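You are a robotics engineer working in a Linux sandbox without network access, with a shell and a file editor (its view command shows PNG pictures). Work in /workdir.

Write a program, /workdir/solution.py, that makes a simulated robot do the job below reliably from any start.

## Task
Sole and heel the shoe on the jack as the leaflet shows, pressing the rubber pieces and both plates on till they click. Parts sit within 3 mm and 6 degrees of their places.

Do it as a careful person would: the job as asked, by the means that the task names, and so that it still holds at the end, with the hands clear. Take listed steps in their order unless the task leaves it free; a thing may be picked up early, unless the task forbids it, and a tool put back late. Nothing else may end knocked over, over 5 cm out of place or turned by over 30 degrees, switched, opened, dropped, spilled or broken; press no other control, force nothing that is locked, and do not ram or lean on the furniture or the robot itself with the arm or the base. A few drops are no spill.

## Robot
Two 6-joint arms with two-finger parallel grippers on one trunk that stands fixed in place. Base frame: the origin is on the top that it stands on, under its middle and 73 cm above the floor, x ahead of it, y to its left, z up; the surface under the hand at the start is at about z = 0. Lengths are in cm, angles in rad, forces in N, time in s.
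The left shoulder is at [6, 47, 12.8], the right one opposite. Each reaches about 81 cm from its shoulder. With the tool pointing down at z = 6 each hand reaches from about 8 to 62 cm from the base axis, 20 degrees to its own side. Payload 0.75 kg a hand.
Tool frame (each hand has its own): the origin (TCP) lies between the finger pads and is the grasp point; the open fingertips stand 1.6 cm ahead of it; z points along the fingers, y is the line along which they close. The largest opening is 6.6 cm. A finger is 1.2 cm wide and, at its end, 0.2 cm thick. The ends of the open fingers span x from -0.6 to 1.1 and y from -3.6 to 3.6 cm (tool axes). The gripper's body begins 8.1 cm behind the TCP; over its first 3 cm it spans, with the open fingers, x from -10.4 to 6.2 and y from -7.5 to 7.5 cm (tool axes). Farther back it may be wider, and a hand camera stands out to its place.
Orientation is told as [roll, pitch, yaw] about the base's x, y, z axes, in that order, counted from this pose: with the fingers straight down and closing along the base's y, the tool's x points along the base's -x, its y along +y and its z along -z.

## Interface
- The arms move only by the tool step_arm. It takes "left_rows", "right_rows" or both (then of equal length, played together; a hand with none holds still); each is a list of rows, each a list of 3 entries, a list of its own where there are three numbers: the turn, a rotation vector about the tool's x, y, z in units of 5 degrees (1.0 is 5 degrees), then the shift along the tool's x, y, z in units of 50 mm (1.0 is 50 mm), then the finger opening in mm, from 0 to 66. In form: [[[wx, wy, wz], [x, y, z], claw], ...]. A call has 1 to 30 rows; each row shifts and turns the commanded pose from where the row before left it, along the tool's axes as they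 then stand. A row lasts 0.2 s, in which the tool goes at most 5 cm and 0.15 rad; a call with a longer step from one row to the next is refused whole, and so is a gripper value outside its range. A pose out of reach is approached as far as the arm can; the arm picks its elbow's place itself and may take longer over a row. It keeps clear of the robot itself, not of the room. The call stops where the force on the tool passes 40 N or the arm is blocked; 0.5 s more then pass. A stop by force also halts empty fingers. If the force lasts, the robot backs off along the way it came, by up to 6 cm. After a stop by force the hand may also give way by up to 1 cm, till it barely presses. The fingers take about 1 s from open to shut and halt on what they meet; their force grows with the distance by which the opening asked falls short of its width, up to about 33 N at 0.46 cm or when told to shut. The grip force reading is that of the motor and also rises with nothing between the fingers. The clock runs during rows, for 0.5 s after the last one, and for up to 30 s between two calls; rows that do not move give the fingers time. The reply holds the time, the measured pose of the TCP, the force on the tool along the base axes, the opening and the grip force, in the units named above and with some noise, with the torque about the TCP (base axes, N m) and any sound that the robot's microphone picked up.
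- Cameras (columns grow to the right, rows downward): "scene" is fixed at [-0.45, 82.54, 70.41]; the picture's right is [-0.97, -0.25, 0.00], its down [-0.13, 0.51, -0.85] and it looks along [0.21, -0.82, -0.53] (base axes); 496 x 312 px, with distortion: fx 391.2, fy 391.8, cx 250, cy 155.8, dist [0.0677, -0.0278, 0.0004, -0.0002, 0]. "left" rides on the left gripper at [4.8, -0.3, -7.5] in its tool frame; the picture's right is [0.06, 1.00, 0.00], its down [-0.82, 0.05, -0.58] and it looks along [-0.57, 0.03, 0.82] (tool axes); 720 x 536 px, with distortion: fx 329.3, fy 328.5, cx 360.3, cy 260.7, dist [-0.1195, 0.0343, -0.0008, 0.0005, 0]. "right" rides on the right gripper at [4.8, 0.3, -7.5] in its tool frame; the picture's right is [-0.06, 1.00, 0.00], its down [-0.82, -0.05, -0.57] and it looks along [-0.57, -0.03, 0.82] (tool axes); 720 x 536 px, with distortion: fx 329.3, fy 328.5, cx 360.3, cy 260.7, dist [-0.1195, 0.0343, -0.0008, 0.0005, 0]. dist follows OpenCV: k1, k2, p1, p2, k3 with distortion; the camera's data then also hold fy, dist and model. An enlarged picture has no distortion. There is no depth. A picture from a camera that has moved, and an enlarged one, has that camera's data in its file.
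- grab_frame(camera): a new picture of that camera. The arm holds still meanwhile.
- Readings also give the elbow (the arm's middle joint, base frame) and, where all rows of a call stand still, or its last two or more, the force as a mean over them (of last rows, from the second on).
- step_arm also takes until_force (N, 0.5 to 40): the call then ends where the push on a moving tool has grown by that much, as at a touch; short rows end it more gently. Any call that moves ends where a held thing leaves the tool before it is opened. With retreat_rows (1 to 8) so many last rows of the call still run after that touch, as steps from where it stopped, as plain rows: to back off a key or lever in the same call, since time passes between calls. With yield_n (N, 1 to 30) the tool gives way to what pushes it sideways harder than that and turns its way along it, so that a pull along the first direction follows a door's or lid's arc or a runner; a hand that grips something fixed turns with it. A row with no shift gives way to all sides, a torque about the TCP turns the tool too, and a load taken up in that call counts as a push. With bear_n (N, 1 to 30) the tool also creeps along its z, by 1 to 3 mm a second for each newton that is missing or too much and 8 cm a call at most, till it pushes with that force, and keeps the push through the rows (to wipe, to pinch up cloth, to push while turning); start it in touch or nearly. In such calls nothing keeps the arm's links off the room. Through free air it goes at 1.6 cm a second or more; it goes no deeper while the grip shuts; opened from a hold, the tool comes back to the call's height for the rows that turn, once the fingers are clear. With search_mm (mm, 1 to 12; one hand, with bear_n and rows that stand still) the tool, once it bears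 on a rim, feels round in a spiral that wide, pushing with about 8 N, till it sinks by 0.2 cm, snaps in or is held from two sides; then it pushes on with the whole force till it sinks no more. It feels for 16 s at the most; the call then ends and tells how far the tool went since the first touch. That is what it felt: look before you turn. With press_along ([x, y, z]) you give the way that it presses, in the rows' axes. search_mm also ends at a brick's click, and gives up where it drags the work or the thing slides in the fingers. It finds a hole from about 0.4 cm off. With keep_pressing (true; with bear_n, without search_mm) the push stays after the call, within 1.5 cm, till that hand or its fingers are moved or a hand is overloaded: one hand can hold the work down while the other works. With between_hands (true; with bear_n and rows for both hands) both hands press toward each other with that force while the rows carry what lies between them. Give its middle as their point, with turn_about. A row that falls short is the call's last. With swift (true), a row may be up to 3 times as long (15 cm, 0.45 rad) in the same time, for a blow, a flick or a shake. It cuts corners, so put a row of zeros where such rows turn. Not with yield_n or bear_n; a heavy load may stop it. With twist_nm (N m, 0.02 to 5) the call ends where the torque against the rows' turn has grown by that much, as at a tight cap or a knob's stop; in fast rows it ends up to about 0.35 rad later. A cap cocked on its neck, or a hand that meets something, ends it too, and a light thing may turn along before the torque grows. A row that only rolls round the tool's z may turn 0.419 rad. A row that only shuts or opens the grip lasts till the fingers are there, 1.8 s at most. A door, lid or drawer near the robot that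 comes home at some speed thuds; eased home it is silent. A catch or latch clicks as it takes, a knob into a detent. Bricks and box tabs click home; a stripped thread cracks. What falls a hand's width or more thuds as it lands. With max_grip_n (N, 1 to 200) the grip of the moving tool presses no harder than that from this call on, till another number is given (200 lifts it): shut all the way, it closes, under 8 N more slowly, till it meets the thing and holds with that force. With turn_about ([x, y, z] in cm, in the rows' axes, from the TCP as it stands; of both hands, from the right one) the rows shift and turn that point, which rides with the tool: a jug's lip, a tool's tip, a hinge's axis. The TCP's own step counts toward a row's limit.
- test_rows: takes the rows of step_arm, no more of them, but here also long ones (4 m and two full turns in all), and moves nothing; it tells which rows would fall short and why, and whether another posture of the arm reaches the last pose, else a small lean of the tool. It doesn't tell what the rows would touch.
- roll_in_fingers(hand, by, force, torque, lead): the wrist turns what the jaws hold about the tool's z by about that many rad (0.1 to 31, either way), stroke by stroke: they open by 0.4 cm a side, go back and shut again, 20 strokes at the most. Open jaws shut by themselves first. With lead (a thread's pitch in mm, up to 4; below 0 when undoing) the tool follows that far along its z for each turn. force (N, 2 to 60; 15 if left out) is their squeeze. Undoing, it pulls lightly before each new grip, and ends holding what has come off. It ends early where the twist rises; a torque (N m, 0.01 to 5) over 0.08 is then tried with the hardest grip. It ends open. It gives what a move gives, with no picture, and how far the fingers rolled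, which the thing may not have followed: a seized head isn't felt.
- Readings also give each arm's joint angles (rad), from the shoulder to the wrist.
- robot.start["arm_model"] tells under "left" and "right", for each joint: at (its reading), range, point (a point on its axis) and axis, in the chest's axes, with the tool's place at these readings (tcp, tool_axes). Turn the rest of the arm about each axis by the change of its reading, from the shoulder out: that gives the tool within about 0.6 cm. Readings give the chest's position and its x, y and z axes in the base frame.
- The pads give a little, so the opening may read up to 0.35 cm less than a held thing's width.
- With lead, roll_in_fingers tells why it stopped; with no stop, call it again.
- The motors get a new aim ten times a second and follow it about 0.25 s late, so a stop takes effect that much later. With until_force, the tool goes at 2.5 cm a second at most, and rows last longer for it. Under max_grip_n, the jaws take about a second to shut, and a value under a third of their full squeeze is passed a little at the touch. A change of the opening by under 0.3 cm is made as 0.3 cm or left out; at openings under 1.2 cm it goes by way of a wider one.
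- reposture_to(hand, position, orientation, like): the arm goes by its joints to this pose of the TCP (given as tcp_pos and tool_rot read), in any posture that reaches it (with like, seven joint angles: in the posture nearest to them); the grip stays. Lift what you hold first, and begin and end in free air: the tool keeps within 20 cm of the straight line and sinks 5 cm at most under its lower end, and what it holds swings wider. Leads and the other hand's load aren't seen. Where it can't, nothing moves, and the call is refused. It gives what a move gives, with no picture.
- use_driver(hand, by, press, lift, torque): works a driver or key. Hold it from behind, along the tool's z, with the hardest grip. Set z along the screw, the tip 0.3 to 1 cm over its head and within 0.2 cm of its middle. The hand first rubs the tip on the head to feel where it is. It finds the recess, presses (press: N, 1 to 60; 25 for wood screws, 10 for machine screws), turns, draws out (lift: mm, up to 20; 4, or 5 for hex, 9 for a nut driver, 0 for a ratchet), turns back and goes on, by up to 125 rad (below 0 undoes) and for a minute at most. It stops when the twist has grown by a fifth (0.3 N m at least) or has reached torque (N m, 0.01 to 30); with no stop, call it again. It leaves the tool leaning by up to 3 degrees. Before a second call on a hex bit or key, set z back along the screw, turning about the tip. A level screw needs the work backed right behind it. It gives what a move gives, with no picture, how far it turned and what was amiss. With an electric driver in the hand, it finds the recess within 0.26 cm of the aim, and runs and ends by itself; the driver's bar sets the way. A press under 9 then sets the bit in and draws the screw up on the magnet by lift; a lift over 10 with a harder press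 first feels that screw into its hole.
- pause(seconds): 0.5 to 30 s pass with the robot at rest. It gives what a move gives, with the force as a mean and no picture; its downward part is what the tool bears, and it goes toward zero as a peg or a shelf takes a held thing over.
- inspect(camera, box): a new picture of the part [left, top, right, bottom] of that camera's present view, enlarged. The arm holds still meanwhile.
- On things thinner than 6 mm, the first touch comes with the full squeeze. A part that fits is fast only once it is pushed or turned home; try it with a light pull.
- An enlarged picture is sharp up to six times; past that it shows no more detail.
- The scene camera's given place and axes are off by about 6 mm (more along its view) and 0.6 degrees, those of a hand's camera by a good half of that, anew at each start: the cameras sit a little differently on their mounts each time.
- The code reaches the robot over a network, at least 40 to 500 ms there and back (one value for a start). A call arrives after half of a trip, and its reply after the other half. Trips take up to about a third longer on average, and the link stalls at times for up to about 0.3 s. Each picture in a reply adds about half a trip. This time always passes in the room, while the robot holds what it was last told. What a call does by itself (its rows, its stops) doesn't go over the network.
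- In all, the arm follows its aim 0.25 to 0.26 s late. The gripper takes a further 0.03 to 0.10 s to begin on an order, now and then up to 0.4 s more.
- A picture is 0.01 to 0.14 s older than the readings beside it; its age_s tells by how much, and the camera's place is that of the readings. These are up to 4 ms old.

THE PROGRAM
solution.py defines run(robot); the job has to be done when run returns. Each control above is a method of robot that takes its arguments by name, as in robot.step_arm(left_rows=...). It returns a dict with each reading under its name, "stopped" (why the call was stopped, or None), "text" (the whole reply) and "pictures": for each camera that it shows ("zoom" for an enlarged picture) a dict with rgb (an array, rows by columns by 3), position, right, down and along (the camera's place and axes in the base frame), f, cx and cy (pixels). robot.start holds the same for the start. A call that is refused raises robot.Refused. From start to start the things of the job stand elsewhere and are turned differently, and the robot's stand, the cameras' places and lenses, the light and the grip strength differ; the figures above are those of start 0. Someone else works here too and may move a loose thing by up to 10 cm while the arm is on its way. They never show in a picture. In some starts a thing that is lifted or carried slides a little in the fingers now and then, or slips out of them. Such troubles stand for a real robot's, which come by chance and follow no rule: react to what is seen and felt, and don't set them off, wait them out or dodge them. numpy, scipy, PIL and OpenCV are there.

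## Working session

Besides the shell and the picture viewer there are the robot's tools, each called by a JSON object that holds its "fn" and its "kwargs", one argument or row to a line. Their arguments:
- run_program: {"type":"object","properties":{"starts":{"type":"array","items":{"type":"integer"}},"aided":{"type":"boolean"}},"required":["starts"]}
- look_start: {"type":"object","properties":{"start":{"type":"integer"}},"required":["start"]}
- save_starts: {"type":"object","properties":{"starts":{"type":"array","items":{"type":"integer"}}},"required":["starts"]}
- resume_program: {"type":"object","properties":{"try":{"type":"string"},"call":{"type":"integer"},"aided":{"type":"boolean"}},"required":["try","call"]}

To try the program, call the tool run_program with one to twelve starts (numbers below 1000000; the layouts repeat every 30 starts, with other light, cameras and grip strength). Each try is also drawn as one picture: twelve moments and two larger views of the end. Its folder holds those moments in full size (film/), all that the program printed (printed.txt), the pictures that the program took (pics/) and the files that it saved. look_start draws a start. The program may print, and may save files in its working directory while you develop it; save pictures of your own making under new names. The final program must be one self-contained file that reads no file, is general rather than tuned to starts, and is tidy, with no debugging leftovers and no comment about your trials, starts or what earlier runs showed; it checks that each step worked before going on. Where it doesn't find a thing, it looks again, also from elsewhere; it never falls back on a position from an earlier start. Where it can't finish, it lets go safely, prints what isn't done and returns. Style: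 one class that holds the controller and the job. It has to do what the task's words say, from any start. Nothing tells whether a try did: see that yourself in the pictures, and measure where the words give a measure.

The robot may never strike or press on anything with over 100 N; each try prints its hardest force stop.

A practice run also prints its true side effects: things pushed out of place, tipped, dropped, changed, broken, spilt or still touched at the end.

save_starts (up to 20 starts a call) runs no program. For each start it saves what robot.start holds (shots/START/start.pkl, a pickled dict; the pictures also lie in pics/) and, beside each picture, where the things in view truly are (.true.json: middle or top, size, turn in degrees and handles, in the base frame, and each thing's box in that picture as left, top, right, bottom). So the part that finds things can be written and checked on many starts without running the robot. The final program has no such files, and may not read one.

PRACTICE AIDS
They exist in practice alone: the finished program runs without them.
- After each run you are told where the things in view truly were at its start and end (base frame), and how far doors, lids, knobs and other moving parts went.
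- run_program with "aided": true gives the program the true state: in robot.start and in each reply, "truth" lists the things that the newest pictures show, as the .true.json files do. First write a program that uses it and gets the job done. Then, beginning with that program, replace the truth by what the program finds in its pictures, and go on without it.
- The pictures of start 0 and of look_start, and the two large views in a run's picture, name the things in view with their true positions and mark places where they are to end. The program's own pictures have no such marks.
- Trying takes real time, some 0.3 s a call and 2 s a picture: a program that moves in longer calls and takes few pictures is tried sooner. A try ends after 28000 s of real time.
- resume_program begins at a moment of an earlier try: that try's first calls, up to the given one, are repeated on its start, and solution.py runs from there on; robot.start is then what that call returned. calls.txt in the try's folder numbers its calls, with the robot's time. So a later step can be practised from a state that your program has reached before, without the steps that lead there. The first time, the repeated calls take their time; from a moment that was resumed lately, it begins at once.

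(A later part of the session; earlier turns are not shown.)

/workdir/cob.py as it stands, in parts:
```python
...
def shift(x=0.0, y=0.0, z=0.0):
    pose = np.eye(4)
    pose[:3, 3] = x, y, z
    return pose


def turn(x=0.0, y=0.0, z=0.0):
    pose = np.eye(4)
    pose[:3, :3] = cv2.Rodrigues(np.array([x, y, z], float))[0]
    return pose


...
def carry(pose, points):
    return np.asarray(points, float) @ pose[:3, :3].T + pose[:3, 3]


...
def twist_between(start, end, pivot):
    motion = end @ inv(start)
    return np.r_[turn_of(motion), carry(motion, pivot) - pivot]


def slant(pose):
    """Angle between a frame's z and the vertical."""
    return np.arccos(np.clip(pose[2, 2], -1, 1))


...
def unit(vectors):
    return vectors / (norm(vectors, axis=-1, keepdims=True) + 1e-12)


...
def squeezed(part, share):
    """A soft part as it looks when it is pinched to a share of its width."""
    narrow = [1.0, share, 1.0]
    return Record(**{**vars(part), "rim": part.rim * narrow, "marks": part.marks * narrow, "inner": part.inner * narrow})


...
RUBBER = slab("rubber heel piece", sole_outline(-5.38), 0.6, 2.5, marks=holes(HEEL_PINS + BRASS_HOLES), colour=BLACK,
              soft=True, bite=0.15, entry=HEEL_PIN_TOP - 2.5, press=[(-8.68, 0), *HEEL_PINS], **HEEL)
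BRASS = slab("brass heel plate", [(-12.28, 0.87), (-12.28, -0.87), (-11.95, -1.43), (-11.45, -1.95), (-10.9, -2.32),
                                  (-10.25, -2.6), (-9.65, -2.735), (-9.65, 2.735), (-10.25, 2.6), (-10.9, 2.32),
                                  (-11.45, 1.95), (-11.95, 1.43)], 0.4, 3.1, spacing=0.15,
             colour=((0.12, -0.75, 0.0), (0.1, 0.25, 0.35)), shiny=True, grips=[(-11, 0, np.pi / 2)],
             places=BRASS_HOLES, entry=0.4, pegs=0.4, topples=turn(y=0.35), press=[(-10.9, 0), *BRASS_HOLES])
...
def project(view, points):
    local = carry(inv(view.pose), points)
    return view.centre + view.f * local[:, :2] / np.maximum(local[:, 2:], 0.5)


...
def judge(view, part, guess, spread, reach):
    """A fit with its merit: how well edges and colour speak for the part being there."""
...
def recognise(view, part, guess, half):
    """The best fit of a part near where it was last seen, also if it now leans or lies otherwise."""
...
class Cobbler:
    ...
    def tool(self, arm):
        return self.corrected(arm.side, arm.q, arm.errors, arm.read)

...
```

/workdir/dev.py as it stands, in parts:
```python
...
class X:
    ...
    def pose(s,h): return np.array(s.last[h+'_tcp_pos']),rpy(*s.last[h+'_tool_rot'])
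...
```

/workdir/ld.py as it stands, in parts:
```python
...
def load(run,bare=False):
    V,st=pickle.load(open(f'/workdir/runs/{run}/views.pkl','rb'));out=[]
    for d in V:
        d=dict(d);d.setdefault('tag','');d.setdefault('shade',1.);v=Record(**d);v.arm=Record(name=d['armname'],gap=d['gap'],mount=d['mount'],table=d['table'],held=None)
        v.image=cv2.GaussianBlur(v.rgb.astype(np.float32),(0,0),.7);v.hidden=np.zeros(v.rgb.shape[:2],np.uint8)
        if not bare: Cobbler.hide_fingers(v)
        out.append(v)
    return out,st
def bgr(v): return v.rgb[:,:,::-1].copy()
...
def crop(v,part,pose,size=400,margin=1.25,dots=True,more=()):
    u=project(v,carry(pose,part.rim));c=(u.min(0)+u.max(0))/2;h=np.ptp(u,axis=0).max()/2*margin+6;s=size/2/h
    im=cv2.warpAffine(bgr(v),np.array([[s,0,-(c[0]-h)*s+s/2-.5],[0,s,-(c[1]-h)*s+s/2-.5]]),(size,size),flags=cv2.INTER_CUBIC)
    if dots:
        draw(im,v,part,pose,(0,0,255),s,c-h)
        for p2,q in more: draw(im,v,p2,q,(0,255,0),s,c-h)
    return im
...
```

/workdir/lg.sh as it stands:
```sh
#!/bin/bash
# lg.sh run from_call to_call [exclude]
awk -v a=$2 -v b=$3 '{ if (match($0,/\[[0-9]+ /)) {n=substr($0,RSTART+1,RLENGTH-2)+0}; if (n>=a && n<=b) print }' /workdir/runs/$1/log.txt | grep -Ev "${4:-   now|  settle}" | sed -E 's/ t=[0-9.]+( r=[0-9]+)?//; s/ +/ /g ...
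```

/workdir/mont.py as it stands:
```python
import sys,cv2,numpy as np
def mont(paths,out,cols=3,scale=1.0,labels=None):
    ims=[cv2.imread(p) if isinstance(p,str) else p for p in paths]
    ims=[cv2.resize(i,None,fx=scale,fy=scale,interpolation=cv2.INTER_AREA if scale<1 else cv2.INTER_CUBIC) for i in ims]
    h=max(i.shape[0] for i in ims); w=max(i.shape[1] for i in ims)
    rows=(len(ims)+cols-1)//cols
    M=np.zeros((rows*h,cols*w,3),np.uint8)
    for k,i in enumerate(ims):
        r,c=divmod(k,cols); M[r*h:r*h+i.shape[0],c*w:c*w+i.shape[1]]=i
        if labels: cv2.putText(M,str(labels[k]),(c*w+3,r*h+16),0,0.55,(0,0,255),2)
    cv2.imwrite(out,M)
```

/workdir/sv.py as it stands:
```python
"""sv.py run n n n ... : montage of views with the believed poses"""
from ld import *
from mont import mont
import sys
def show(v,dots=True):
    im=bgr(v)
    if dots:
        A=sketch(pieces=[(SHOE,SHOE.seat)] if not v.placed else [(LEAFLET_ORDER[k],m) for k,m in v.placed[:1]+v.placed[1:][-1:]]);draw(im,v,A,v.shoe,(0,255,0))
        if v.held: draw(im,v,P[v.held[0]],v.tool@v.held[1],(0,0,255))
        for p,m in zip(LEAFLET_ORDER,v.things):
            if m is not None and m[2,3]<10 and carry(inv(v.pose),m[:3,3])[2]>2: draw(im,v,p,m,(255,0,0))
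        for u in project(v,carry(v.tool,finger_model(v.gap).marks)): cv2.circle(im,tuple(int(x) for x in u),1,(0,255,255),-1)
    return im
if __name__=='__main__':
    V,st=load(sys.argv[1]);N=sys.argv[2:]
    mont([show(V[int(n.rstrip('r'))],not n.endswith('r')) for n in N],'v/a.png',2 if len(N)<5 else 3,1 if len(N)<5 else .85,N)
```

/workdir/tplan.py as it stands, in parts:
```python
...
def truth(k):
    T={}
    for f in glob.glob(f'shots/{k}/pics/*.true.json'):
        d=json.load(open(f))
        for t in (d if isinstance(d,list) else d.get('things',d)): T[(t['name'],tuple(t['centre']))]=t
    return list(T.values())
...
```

```bash
cd /workdir && ./lg.sh 032_start3 494 570 "settle|route"; python sv.py 032_start3 121 122 123 124 125 127
```

```text
[494] gripped 2.54 2.629 [-.003 -.001 -.001 -.026 -.083 .049] [ .5 -1.5 6.5]
[497] hold 121 sup .78 seen .84 [-.005 .001 -.007 .038 .019 .006]
[497] shoe 121 sup .82 seen .96 [ .001 -.002 .001 -.002 -.019 .066]
[500] hold 122 sup .76 seen .85 [-.013 -.049 .015 .128 -.04 -.033]
[500] shoe 122 sup .86 seen .46 [-.002 .002 -.002 .018 .041 .033]
[504] lower [ .007 .003 -.002 -.015 -.038 -.558] [ 6.6 -6.2 8.2]
[505] hold 123 sup .76 seen .85 [-.001 -.031 .002 -.009 -.002 -.024]
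[505] thread (0, 0) miss .6 entry .40 [-.043 -.001 .45 -.04 -. .524]
[508] hold 124 sup .75 seen .85 [ . -.002 -. -.001 .002 .003]
[508] shoe 124 sup .88 seen .48 [ .001 . -.001 .01 .013 .009]
[510] lower [ .013 .005 -.001 .033 .02 -.559] [ 7.4 -9.9 7.1]
[511] hold 125 sup .76 seen .84 [-.001 -.03 . -.01 . -.02 ]
[511] thread (0, 0) miss 1.0 entry .40 [ .016 -.05 .455 .018 -.05 .518]
[514] hold 126 sup .76 seen .84 [-. -.003 .001 -.001 -.002 .005]
[514] shoe 126 sup .89 seen .47 [ .001 . .001 .036 -.012 -.018]
[521] lower [ .015 .008 -.001 .056 .048 -.599] [ 6.7 -10.5 7.1]
[522] hold 127 sup .77 seen .85 [ . -.021 -.001 -.007 .006 -.016]
[522] thread (.16, 0) miss 1.1 entry .40 [ .203 -.071 .511 .21 -.071 .545]
[525] hold 128 sup .82 seen .85 [ .014 -.005 .001 -.192 .042 .285]
[525] shoe 128 sup .89 seen .45 [-. -. . -.013 -.003 .029]
[528] lower [ .008 . .001 -.04 .026 -.309] [.4 .7 5.9]
[529] hold 129 sup .86 seen .85 [ .004 .001 -.003 .002 .005 -.018]
[529] thread (-.16, 0) miss .5 entry .40 [-.132 .044 .248 -.127 .044 .246]
[532] hold 130 sup .82 seen .85 [ .004 .001 .001 -.003 -.006 .006]
[532] shoe 130 sup .83 seen .89 [ .001 -.001 .003 -.043 -.021 -.04 ]
[535] hold 131 sup .84 seen .85 [ .002 -.003 .001 .005 .004 -.008]
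[535] shoe 131 sup .89 seen .49 [-.002 .001 -.001 .015 .036 .029]
[537] lower [ .005 .006 -.001 -.067 -.05 -.373] [ 5.2 -8.6 6.4]
[538] hold 132 sup .84 seen .85 [ .001 .001 -.002 .001 .002 -.005]
[538] thread (0, 0) miss .9 entry .40 [-.05 .072 .31 -.044 .072 .292]
[541] hold 133 sup .86 seen .85 [ .001 -. .002 -. -.002 .001]
[541] shoe 133 sup .88 seen .45 [ . . -. .017 -.01 .002]
[548] lower [ .005 -. -.001 -.102 -.045 -.289] [ 1.2 -3.2 11.2]
[549] hold 134 sup .78 seen .84 [ .007 -.045 .002 .003 -.002 -.056]
[549] thread (0, .16) miss 1.8 entry .40 [-.045 .246 .189 -.049 .249 .307]
[552] hold 135 sup .88 seen .85 [ .005 .016 -.001 .008 -. .007]
[552] shoe 135 sup .90 seen .44 [ . -. -. .007 .001 .001]
[556] lower [ .007 .002 -.002 -.036 .006 -.203] [ 1.2 -1.2 4.4]
[557] hold 136 sup .86 seen .85 [ .001 -.003 -.001 -.003 .007 .009]
[557] thread (0, -.16) miss .6 entry .40 [ .01 -.129 .113 .017 -.129 .116]
[561] poise left cost .05 [-. -.12 -.993]
[563] seat 137 brass heel plate sup .87 merit .87 colour .99
[563] shoe 137 sup .92 seen .59 [-. -.001 -.001 .02 .011 -.003]
[563] lies [ .046 .035 .001 -.068 .015 .016] astray .15
[567] press .2 [-.005 -.004 .002 .003 -.045 .052] [ 4.7 -3.8 17.9]
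 [568] step_arm ['heard: snap']
[568] press .600 [-.008 -.006 .001 -.025 -.014 -.01 ] [ 2.9 -1.6 20.1]
[570] CHECKPOINT 570 rubber grip pad
[570] plan rubber grip pad left cost .20 tilt 14 [.131 . .219] w 5.38 
```

View /workdir/v/a.png

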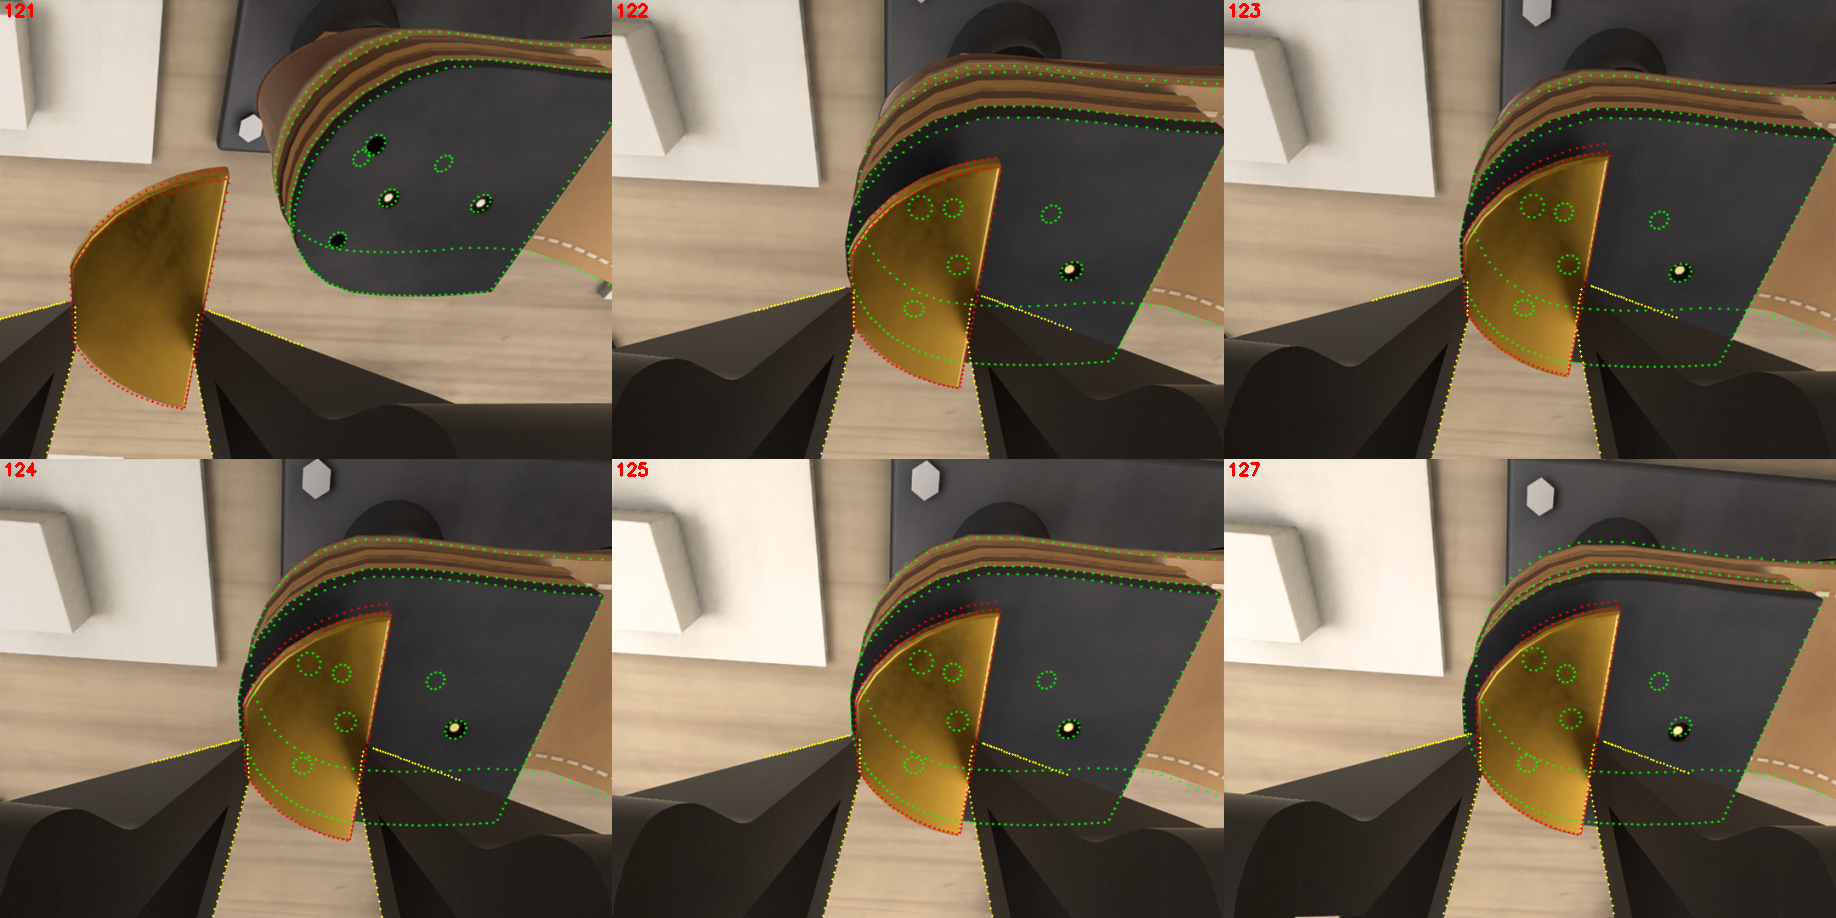

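```bash
cd /workdir && cat > t.py <<'EOF'
from ld import *
from mont import mont
V,_=load('032_start3');L=[];N=[]
for n in (96,97,98,101,103,104,120):
    v=V[n];g=V[n+1].things[8] if V[n+1].things[8] is not None else v.things[8]
    r=recognise(v,BRASS,v.things[8],1.0);print(n,r.merit,r.pose[:3,3],np.degrees(slant(r.pose)),np.degrees(np.arccos(unit(v.pose[:3,3]-r.pose[:3,3])@r.pose[:3,2])))
    L+=[crop(v,BRASS,r.pose,480,1.15)];N+=[n]
v=V[96];L+=[crop(v,BRASS,v.things[8],480,1.25,False)];N+=['raw']
mont(L,'v/a.png',4,1,list(map(str,N)))
EOF
python t.py
```

```text
96 0.8660582289542053 [12.831  7.458  0.118] 21.261163840567253 31.622898733971244
97 0.8839615673351737 [12.775  7.388  0.072] 23.45462551922135 18.447489145054334
98 0.8418578240679759 [12.877  7.352  0.341] 18.84656568213177 21.867990331576465
101 0.8092565494271419 [12.965  7.56   0.54 ] 19.028223971601587 32.41688040890716
103 0.8662400254536623 [12.866  7.354  0.131] 15.616636209133148 12.638619377979428
104 0.8166174066124432 [12.855  7.3    0.145] 19.72624811907089 12.029344162114132
120 0.7410120814733695 [13.053  7.429  0.423] 19.936639623529423 33.12321678288187
```

View /workdir/v/a.png

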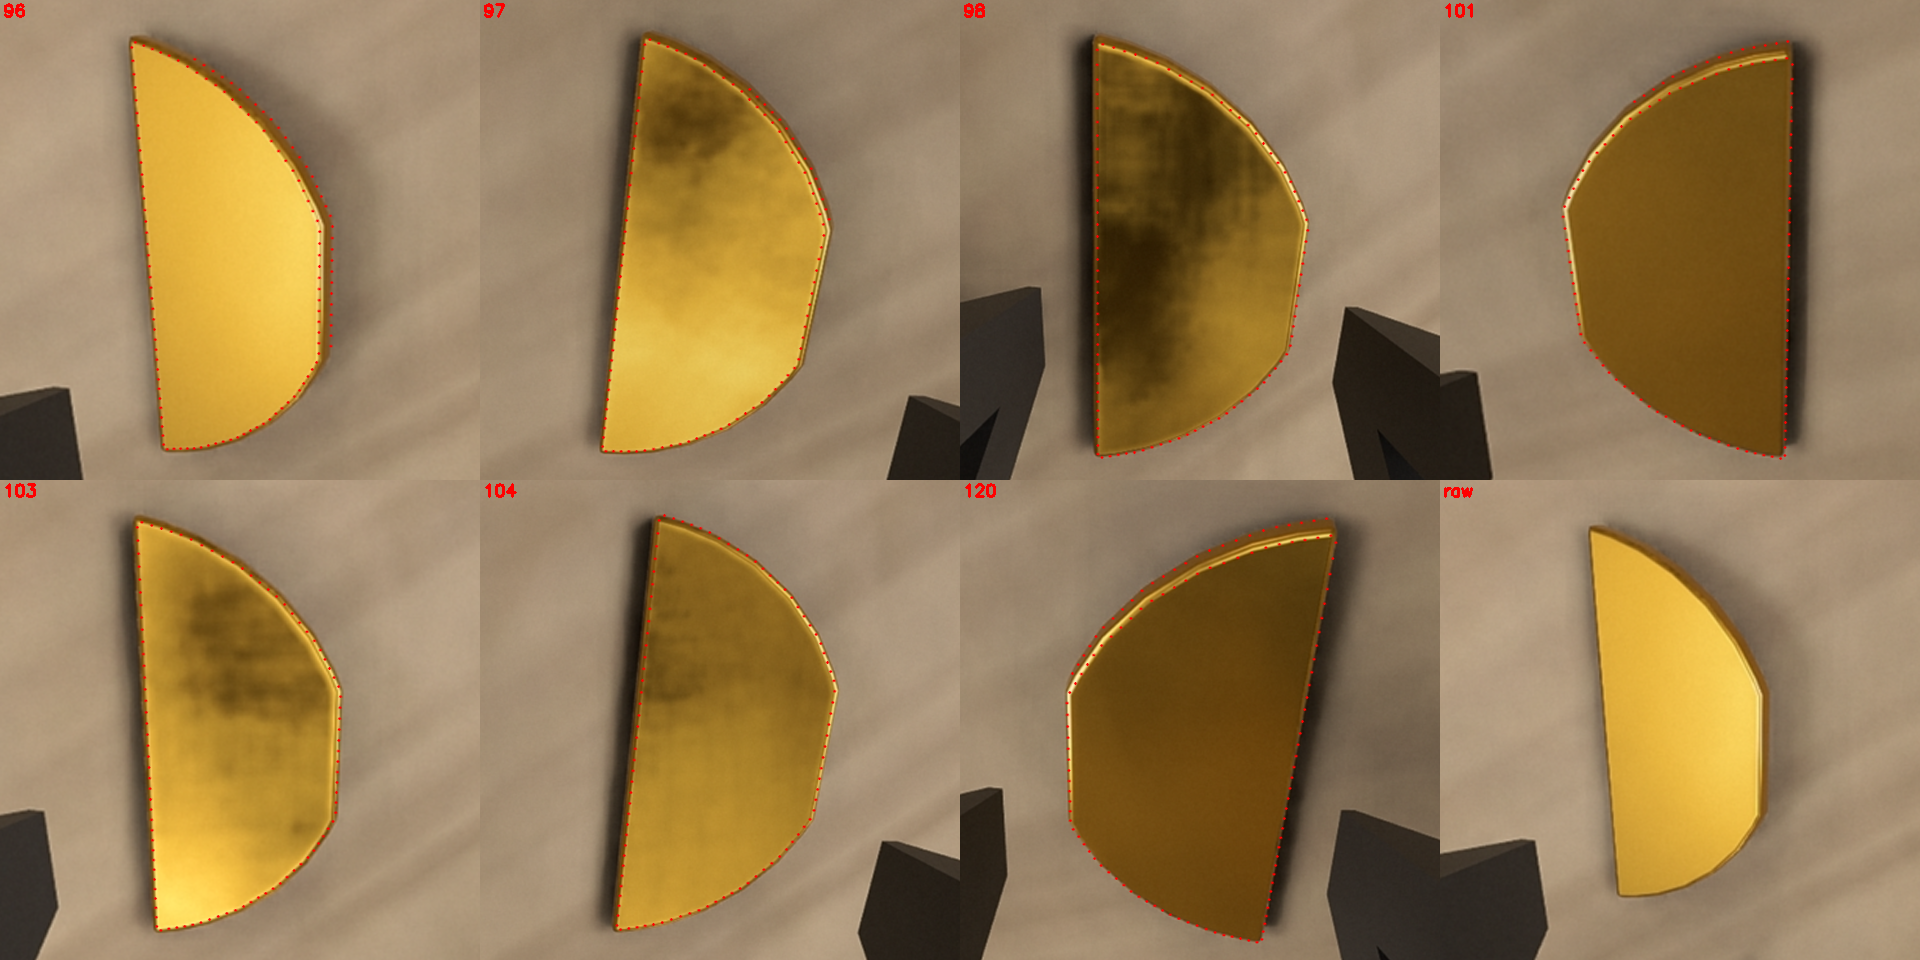

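```bash
cd /workdir && cat > t.py <<'EOF'
from tplan import *
for t in truth(3): print(t['name'],t.get('size'),t['centre'])
from mont import mont
V,_=load('032_start3');L=[]
for n in (121,128,136,95):
    v=V[n];pose=v.tool@v.held[1] if v.held else v.things[8]
    u=project(v,carry(pose,[(0.5,2.0,.4)]))[0].astype(int);im=bgr(v)
    L.append(cv2.resize(im[max(u[1]-60,0):u[1]+60,u[0]-80:u[0]+80],None,fx=5,fy=5,interpolation=cv2.INTER_CUBIC));print(v.f,norm(pose[:3,3]-v.pose[:3,3]))
mont(L,'v/a.png',2,1,list('abcd'))
EOF
python t.py
```

```text
steel shank [8.8, 1.4, 2.1] [41.3, 35.5, 0.7]
cork filler [5.8, 4.8, 0.4] [36.5, 36.8, 2.8]
leather outsole [25.0, 9.0, 2.3] [17.2, 27.4, 2.2]
brown heel lift [7.1, 6.2, 0.5] [19.0, -17.2, 2.1]
tan heel lift [7.1, 6.2, 0.5] [28.4, -17.4, 2.1]
brown heel lift [7.1, 6.2, 0.5] [28.1, -26.6, 2.1]
tan heel lift [7.1, 6.2, 0.5] [18.7, -26.4, 2.1]
rubber heel piece [7.1, 6.2, 0.6] [18.5, -35.6, 2.1]
brass heel plate [2.7, 5.5, 0.8] [27.9, -33.2, 1.8]
steel toe plate [2.7, 6.8, 0.4] [27.9, -38.9, 2.0]
rubber grip pad [6.6, 5.4, 1.0] [37.0, 23.3, 1.8]
lasted shoe [25.0, 9.0, 11.8] [27.5, 4.0, 10.3]
leaflet [42.0, 19.3, 26.5] [52.7, -13.8, 13.3]
heel parts board [28.0, 18.0, 1.8] [23.4, -26.7, 0.9]
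sole parts board [28.0, 18.0, 3.6] [31.0, 34.0, 1.8]
564.5 10.259426567823544
521.2 10.222208037990402
505.9 10.503594407428892
670.0 10.970257662536984
```

View /workdir/v/a.png

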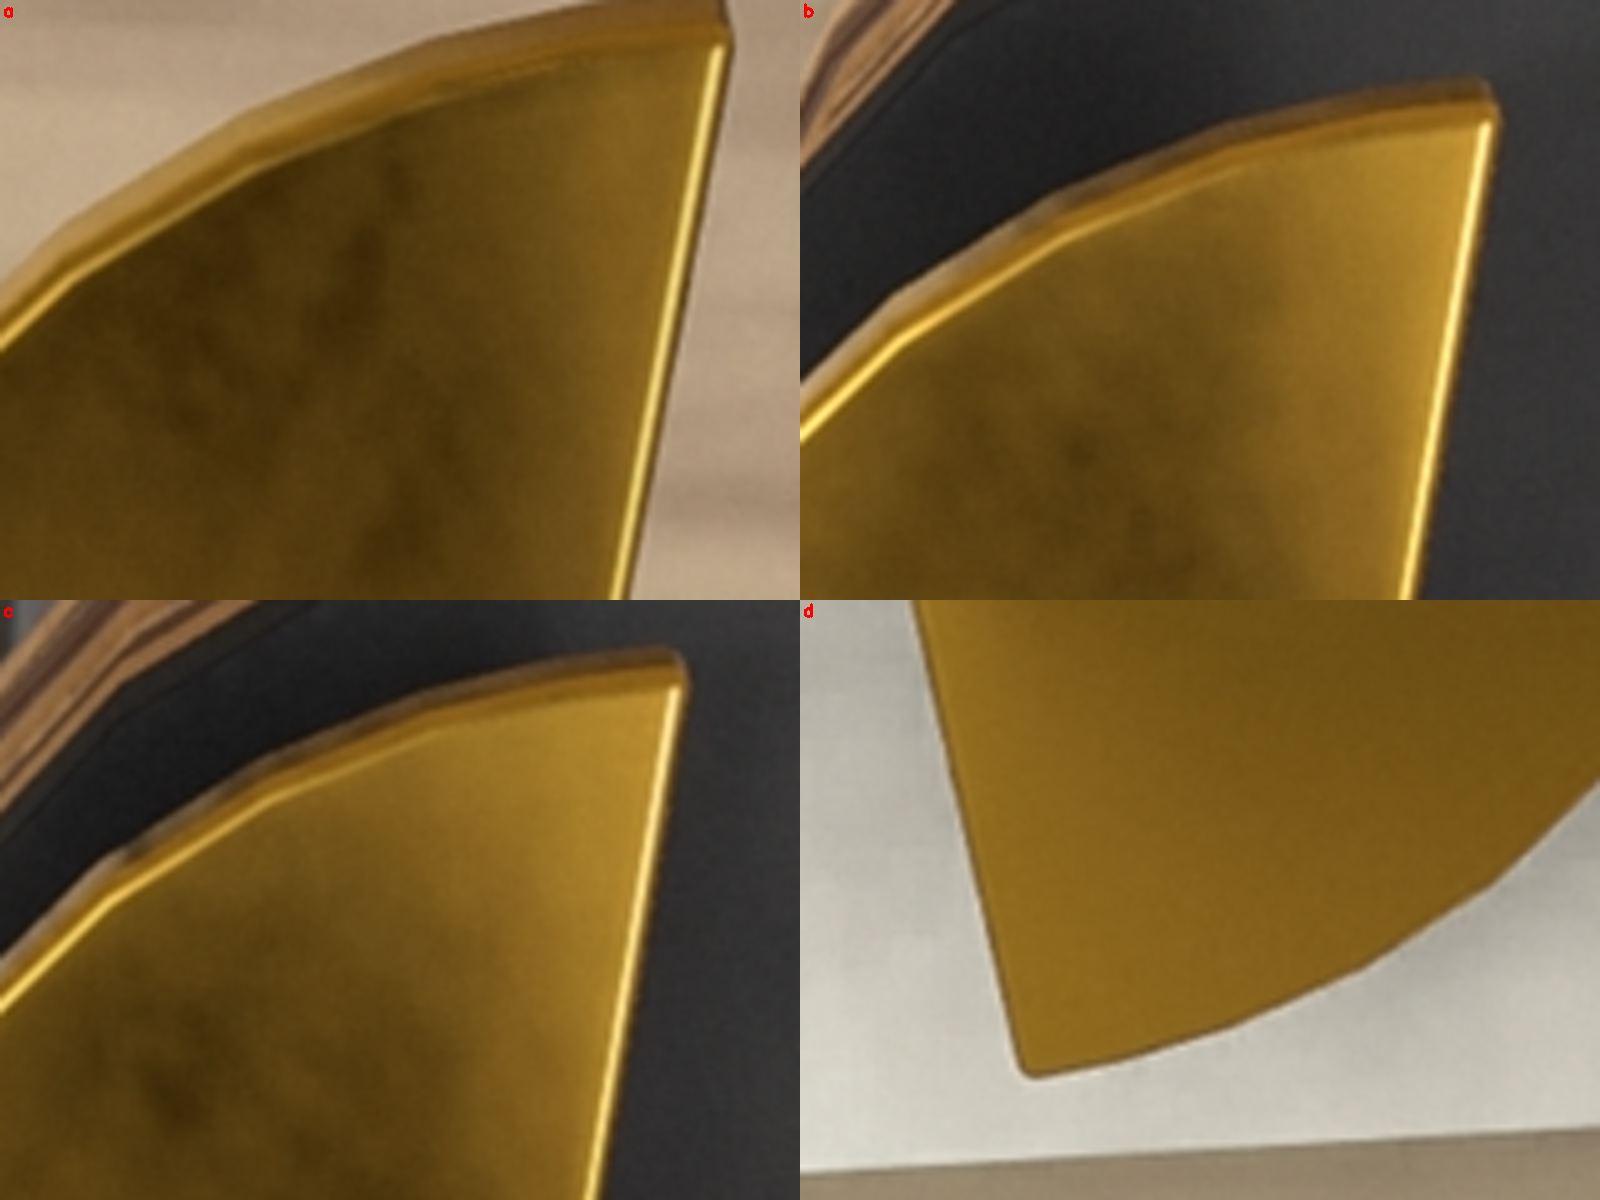

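```bash
cd /workdir && ./lg.sh 032_start14 208 270 "settle|route"; echo; ./lg.sh 032_start14 345 436 "route|Trace|File|\^|raise|arm, |return|self\." | grep -v settle | head -60
```

```text
[208] seat 50 brown heel lift sup .86 merit .74 colour .61
[208] shoe 50 sup .93 seen .05 [ .001 .001 .001 -.055 .033 -.031]
[208] lies [ .001 -.005 . -.106 -.004 .016] astray .11
[208] CHECKPOINT 208 tan heel lift
[210] examine 51 tan heel lift merit .80 sup .81 seen 1.00 [ 20.04 -40.477 1.725] slant .9
[210] swivel right 1.3 cost .66 [3.787 2.045 .382] [-.399 -.399 -.825]
[212] examine 52 tan heel lift merit .90 sup .91 seen 1.00 [ 20.093 -40.481 1.786] slant 1.1
[215] lower [ .003 .003 .004 -.058 .021 -.09 ] [ 1.1 -.3 4.5]
[221] plan tan heel lift right cost .17 tilt 14 [.224 . .219] w 6.16 
[223] examine 53 tan heel lift merit .89 sup .89 seen .93 [ 19.73 -40.504 1.751] slant .4
[225] examine 54 tan heel lift merit .87 sup .88 seen 1.00 [ 19.765 -40.496 1.856] slant .5
[225] swivel right .9 cost .50 [4.06 2.317 .1 ] [ . . -1.]
[227] examine 55 tan heel lift merit .87 sup .88 seen .89 [ 19.741 -40.487 1.838] slant .5
[230] lower [ .001 .004 -.001 -.029 -.043 -.084] [-.6 -1.3 5.4]
[236] plan tan heel lift right cost .31 tilt 14 [.874 .003 .219] w 6.13 
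[238] examine 56 tan heel lift merit .85 sup .87 seen .99 [ 19.477 -40.495 1.769] slant 1.2
[240] examine 57 tan heel lift merit .90 sup .91 seen 1.00 [ 19.563 -40.486 1.876] slant .7
[240] swivel right .9 cost .41 [4.06 2.317 .1 ] [ . . -1.]
[242] examine 58 tan heel lift merit .68 sup .84 seen .55 [ 19.459 -40.504 1.793] slant .6
[245] lower [-.001 -. -.004 .024 -.05 .046] [-.3 .2 5.5]
[251] plan tan heel lift right cost .16 tilt 14 [.224 . .219] w 6.16 
[253] examine 59 tan heel lift merit .86 sup .87 seen .94 [ 18.91 -40.494 1.782] slant 1.4
[255] examine 60 tan heel lift merit .85 sup .87 seen 1.00 [ 18.934 -40.461 1.853] slant .6
[255] swivel right .55 cost .31 [4.06 2.317 .1 ] [ . . -1.]
[257] examine 61 tan heel lift merit .70 sup .87 seen .55 [ 18.914 -40.469 1.798] slant .9
[260] lower [ .002 -.006 -.001 .129 .093 .06 ] [-2.2 -.6 2.9]
[266] plan tan heel lift right cost .16 tilt 14 [.224 . .219] w 6.16 
[268] examine 62 tan heel lift merit .90 sup .91 seen .92 [ 18.464 -40.519 1.8 ] slant 1.6
[270] examine 63 tan heel lift merit .87 sup .89 seen 1.00 [ 18.534 -40.509 1.831] slant .9

[345] seat 82 tan heel lift sup .91 merit .90 colour .97
[345] shoe 82 sup .00 seen .00 [ .001 .001 -. .002 -.002 .007]
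[345] lies [ .002 .008 -. -.016 -.027 -.115] astray .15
[345] CHECKPOINT 345 rubber heel piece
[347] examine 83 rubber heel piece merit .87 sup .91 seen 1.00 [ 21.104 -49.597 1.807] slant .8
[347] swivel right .55 cost .43 [4.06 2.317 .15 ] [ . . -1.]
[349] examine 84 rubber heel piece merit .66 sup .90 seen .50 [ 21.102 -49.664 1.806] slant 1.0
[352] lower [ .001 .004 -.002 -.013 -.068 -.052] [. .3 6.2]
[358] plan rubber heel piece right cost .21 tilt 14 [.224 . .269] w 6.16 
[360] examine 85 rubber heel piece merit .85 sup .89 seen .91 [ 20.687 -49.807 1.791] slant .8
[362] examine 86 rubber heel piece merit .86 sup .89 seen 1.00 [ 20.715 -49.831 1.808] slant .5
[364] examine 87 rubber heel piece merit .81 sup .84 seen 1.00 [ 20.697 -49.833 1.8 ] slant .7
[367] lower [-.002 -.006 -.002 .003 -.061 -.044] [-1.1 -.1 4.7]
 [368] step_arm ["right hand out of reach, approached as far as the arm can: row 4 (row 4: the arm would meet the robot's body; short by .3 cm and .0 rad)"]
 [369] step_arm ["right hand out of reach, approached as far as the arm can: row 1 (row 1: the arm would meet the robot's body; short by .4 cm and .017 rad)"]
[369] HALT the right hand met something
[376] examine 88 rubber heel piece merit .85 sup .89 seen 1.00 [ 20.751 -49.817 1.806] slant .9
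[376] swivel right 1.3 cost .75 [4.06 2.317 .15 ] [ . . -1.]
[378] examine 89 rubber heel piece merit .66 sup .84 seen .55 [ 20.683 -49.813 1.818] slant .7
[381] lower [ .004 .001 .004 -.06 .072 -.068] [-.2 1.1 5.5]
[387] plan rubber heel piece right cost .34 tilt 14 [.224 . .269] w 6.16 
[389] examine 90 rubber heel piece merit .87 sup .91 seen .98 [ 19.951 -49.926 1.794] slant .9
[391] examine 91 rubber heel piece merit .84 sup .88 seen 1.00 [ 19.964 -49.891 1.801] slant .4
[391] swivel right .55 cost .72 [4.06 2.317 .15 ] [ . . -1.]
[393] examine 92 rubber heel piece merit .68 sup .86 seen .56 [ 19.967 -49.954 1.842] slant .9
[396] lower [ . -.001 -.002 .022 -.026 -.007] [-1.4 .1 3.8]
[402] plan rubber heel piece right cost .56 tilt 21 [.807 .002 .326] w 6.13 
[404] examine 93 rubber heel piece merit .82 sup .89 seen .95 [ 19.569 -49.976 1.808] slant 1.3
[406] examine 94 rubber heel piece merit .81 sup .86 seen .99 [ 19.565 -50.007 1.793] slant .4
[408] examine 95 rubber heel piece merit .76 sup .80 seen 1.00 [ 19.557 -50.003 1.743] slant .6
[410] lower [-.002 -.006 .002 .031 .005 .004] [-1.3 -.4 3.6]
[411] at part [-.001 -.009 .002 .094 .034 .09 ] [ 7.7 -2.4 -3.8]
[412] gripped 5.56 6.132 [ . .006 .002 -.046 -.009 -.043] [ 4.9 -2.8 .1]
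[415] hold 96 sup .38 seen .89 [ .002 .001 -.004 .62 -.01 .172]
[415] HALT the rubber heel piece cannot be made out in the fingers
[419] lower [-.003 .003 .002 -.115 -.009 -.117] [2.2 .4 9.3]
[423] plan rubber heel piece right cost 1.62 tilt 41 [.747 .002 .48 ] w 6.13 
[425] examine 97 rubber heel piece merit .85 sup .89 seen .97 [ 19.129 -49.788 1.538] slant 19.5
[427] examine 98 rubber heel piece merit .81 sup .85 seen .97 [ 19.171 -49.815 1.548] slant 19.6
[427] HALT there is no hold on the rubber heel piece
[431] examine 99 rubber heel piece merit .86 sup .90 seen 1.00 [ 19.197 -49.804 1.572] slant 19.6
[431] HALT there is no hold on the rubber heel piece
[435] examine 100 rubber heel piece merit .86 sup .90 seen 1.00 [ 19.189 -49.797 1.547] slant 19.5
[435] HALT there is no hold on the rubber heel piece
<run_path>.Halt: there is no hold on the rubber heel piece

During handling of the above exception, another exception occurred:

 try: c.fit_on(t)
RuntimeError: dev: too many halts
```

```bash
cd /workdir && ./lg.sh 032_start14 508 563 "route|Trace|File|\^|raise|arm, |return|self\.|settle" | head -40; ./lg.sh 032_start14 88 112 "route|settle"
```

```text
[508] CHECKPOINT 508 steel toe plate
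[508] plan steel toe plate right cost .08 tilt 7 [-. -.409 .16 ] w 2.71 
[511] examine 116 steel toe plate merit .85 sup .88 seen 1.00 [ 30.866 -51.755 1.886] slant .9
[513] examine 117 steel toe plate merit .83 sup .88 seen 1.00 [ 30.846 -51.765 2. ] slant 1.6
[513] plan steel toe plate right cost .02 tilt 0 [ . -.257 .1 ] w 2.71 
[515] examine 118 steel toe plate merit .87 sup .87 seen 1.00 [ 30.81 -51.719 1.987] slant 2.4
[517] examine 119 steel toe plate merit .78 sup .81 seen 1.00 [ 30.815 -51.747 2.042] slant 1.4
[519] examine 120 steel toe plate merit .81 sup .85 seen 1.00 [ 30.802 -51.737 1.995] slant 2.0
[521] lower [ .004 -.002 -.006 -.006 -.152 .019] [-1.1 1.4 4.3]
[521] at part [ .004 -.002 -.006 -.006 -.152 .019] [-1.1 1.4 4.3]
[522] gripped 2.63 2.715 [-. . .005 .011 -.002 .01 ] [ .5 -.4 3.1]
 [524] step_arm ['heard: thud', 'stopped in row 8 (right hand): the held thing left the tool; the commanded pose is now the measured one']
[524] HALT the steel toe plate has slipped out
[529] assign steel toe plate .75 [ 40.314 -49.079 .618] 2
[529] plan steel toe plate right cost .26 tilt 0 [ . -.257 .1 ] w 2.71 
[531] examine 122 steel toe plate merit .94 sup .95 seen 1.00 [ 40.226 -49.467 .252] slant 1.3
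[533] examine 123 steel toe plate merit .87 sup .89 seen 1.00 [ 40.232 -49.556 .191] slant 1.0
[535] examine 124 steel toe plate merit .86 sup .88 seen 1.00 [ 40.192 -49.536 .197] slant .8
[537] lower [-.001 .004 -.005 -.072 .047 -.095] [1.3 1.6 5.2]
[537] at part [-.001 .004 -.005 -.072 .047 -.095] [1.3 1.6 5.2]
[538] gripped 2.63 2.715 [ . -.002 .006 .023 -.003 .029] [-.4 .5 6.3]
 [540] step_arm ['heard: thud', 'stopped in row 8 (right hand): the held thing left the tool; the commanded pose is now the measured one']
[540] HALT the steel toe plate has slipped out
[545] assign steel toe plate .76 [ 40.071 -11.873 .598] 1
[547] examine 126 steel toe plate merit .89 sup .89 seen 1.00 [ 40.038 -11.697 .021] slant 1.1
[547] HALT there is no hold on the steel toe plate
[553] examine 127 steel toe plate merit .89 sup .90 seen 1.00 [ 40.023 -11.68 .008] slant 1.0
[553] HALT there is no hold on the steel toe plate
[559] examine 128 steel toe plate merit .85 sup .91 seen 1.00 [ 40.141 -11.805 .21 ] slant 1.0
[559] HALT there is no hold on the steel toe plate
<run_path>.Halt: there is no hold on the steel toe plate

During handling of the above exception, another exception occurred:

 try: c.fit_on(t)
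RuntimeError: dev: too many halts

[563] CHECKPOINT 563 end
[88] seat 22 steel shank sup .80 merit .68 colour .66
[88] shoe 22 sup .93 seen .27 [ . -. -.006 -.029 -.015 -.031]
[88] lies [-.118 .022 .006 .045 .18 -.043] astray .58
[88] CHECKPOINT 88 cork filler
[88] plan cork filler left cost 1.31 tilt 34 [ .386 -. .382] w 4.79 
[90] examine 23 cork filler merit .90 sup .96 seen .98 [32.504 24.293 1.661] slant .5
[92] examine 24 cork filler merit .82 sup .85 seen 1.00 [32.425 24.223 1.575] slant 1.5
[94] examine 25 cork filler merit .91 sup .96 seen 1.00 [32.513 24.284 1.649] slant .6
[98] lower [-.005 .002 -. -.026 -.024 -.048] [ 1.1 -1. 5.6]
[98] at part [-.005 .002 -. -.026 -.024 -.048] [ 1.1 -1. 5.6]
[99] gripped 4.67 4.79 [ . -.001 -.002 -.031 -.008 .049] [-3.1 -1.4 4.4]
 [101] step_arm ['stopped in row 6 (left hand): the held thing left the tool; the commanded pose is now the measured one']
[101] HALT the cork filler has slipped out
[107] assign cork filler .63 [37.55 12.033 1.013] 6
[107] plan cork filler left cost 1.94 tilt 34 [-1.486 -. .382] w 4.79 
[110] examine 27 cork filler merit .80 sup .83 seen .94 [37.318 12.05 1.382] slant 34.3
[112] examine 28 cork filler merit .83 sup .86 seen .90 [37.232 12.037 1.276] slant 34.0
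[112] plan cork filler left cost 1.28 tilt 34 [-.386 -. .382] w 4.79 
```

```bash
cd /workdir && cat > t.py <<'EOF'
from ld import *
V,_=load('032_start14')
for n in list(range(52,66))+list(range(84,97)):
    p=V[n].things[4 if n<70 else 7]
    if p is not None: print(n,p[:3,3],round(np.degrees(np.arctan2(p[1,0],p[0,0]))))
EOF
python t.py; python sv.py 032_start14 52 53 55 56 95 96
```

```text
52 [ 20.04  -40.477   1.725] -83
53 [ 20.09  -40.477   1.777] -9
54 [ 19.73  -40.504   1.751] -76
55 [ 19.766 -40.492   1.832] -76
56 [ 19.741 -40.487   1.837] -24
57 [ 19.477 -40.495   1.769] -63
58 [ 19.56  -40.487   1.879] -63
59 [ 19.464 -40.516   1.845] -11
60 [ 18.91  -40.494   1.782] -38
61 [ 18.933 -40.464   1.861] -38
62 [ 18.917 -40.48    1.832] -6
63 [ 18.464 -40.519   1.8  ] -19
64 [ 18.532 -40.511   1.837] -19
84 [ 21.104 -49.597   1.807] -84
85 [ 21.103 -49.664   1.799] -52
86 [ 20.687 -49.807   1.791] -67
87 [ 20.714 -49.83    1.811] -67
88 [ 20.697 -49.834   1.813] -67
89 [ 20.749 -49.817   1.803] -67
90 [ 20.683 -49.813   1.816] 8
91 [ 19.951 -49.926   1.794] -43
92 [ 19.964 -49.897   1.84 ] -44
93 [ 19.968 -49.953   1.848] -12
94 [ 19.569 -49.976   1.808] -19
95 [ 19.561 -49.999   1.753] -19
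```

View /workdir/v/a.png

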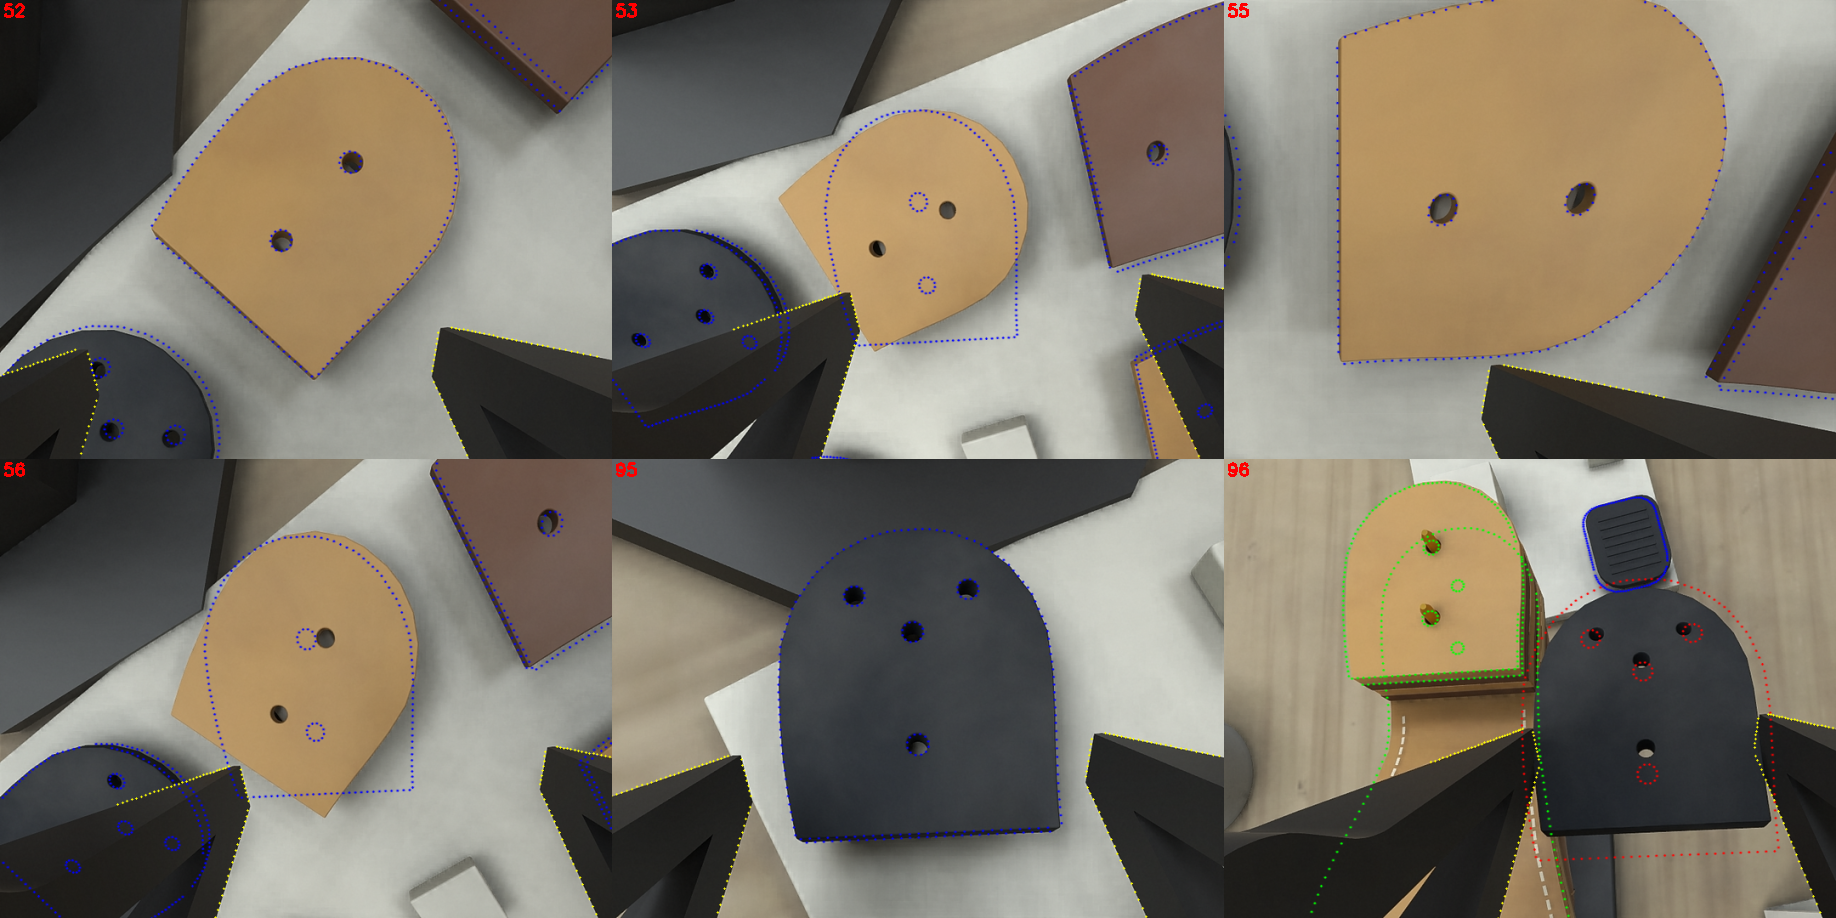

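```bash
cd /workdir && for f in runs/*/log.txt; do n=$(grep -c "gripped" $f); s=$(grep -E "left the tool" $f | sed -E 's/; the commanded.*//; s/step_arm//; s/the held thing left the tool//' | tr '\n' ' '); h=$(grep -E "HALT.*slipped" $f | sed -E 's/.*HALT the//; s/has slipped out//' | tr '\n' ','); [ $n -gt 0 ] && echo "$f grips $n :: $s :: $h"; done | cut -c1-330
cat > t.py <<'EOF'
from ld import *
from mont import mont
V,_=load('032_start14');v=V[96];own=Record(**{**vars(v),'pose':v.mount});H=v.held[1];L=[];N=[]
for share in (.92,.9,.86):
  shape=squeezed(RUBBER,share);R=[]
  for x in np.arange(-.6,1.3,.3):
    for z in (0,.3,.6):
      for p in (-.15,0,.15):
        r=judge(own,shape,shift(x,0,z)@turn(y=p)@H,[0.02, 0.06, 0.05, 0.3, 0.05, 0.15],.25);R.append(r)
  r=max(R,key=lambda r:r.support);print(share,r.support,twist_between(H,r.pose,np.zeros(3)));L.append(crop(own,shape,r.pose,600));N.append(str(share))
mont(L,'v/a.png',3,1,N)
EOF
python t.py
```

```text
runs/016_start0/log.txt grips 2 ::  :: 
runs/016_start1/log.txt grips 1 ::    [62 t=132.3]  ['heard: thud', 'stopped in row 14 (left hand):   :: 
runs/020_start0/log.txt grips 6 ::  :: 
runs/020_start2/log.txt grips 5 ::    [221 t=405.9]  ['stopped in row 5 (right hand):   :: 
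runs/021_start0/log.txt grips 14 ::  :: 
runs/022_start2/log.txt grips 18 ::    [221 t=403.8]  ['stopped in row 6 (right hand):   ::  tan heel lift ,
runs/023_start2/log.txt grips 14 ::  :: 
runs/024_start0/log.txt grips 7 ::  :: 
runs/024_start2/log.txt grips 14 ::    [310 t=555.6]  ['heard: thud', 'stopped in row 4 (right hand):     [333 t=602.7]  ['stopped in row 1 (left hand):     [507 t=877.5]  ['heard: thud', 'stopped in row 4 (right hand):   ::  tan heel lift , tan heel lift , rubber heel piece ,
runs/025_start0/log.txt grips 18 ::    [178 t=349.8]  ['stopped in row 5 (left hand):   ::  leather outsole ,
runs/025_start1/log.txt grips 12 ::    [110 t=216.9]  ['stopped in row 13 (left hand):   ::  cork filler ,
runs/031_start1/log.txt grips 11 ::  :: 
runs/031_start14/log.txt grips 4 ::  :: 
runs/032_start14/log.txt grips 16 ::    [101 t=188.5]  ['stopped in row 6 (left hand):     [524 t=896.9]  ['heard: thud', 'stopped in row 8 (right hand):     [540 t=918.4]  ['heard: thud', 'stopped in row 8 (right hand):   ::  cork filler , steel toe plate , steel toe plate ,
runs/032_start3/log.txt grips 21 ::  :: 
0.92 0.869937729349836 [ 0.005 -0.213 -0.002  0.317 -0.004  0.529]
0.9 0.6487830419579582 [ 0.004 -0.234 -0.002  0.397 -0.01   0.411]
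0.86 0.4850755734504751 [ 0.008 -0.264 -0.003  0.561 -0.006 -0.208]
```

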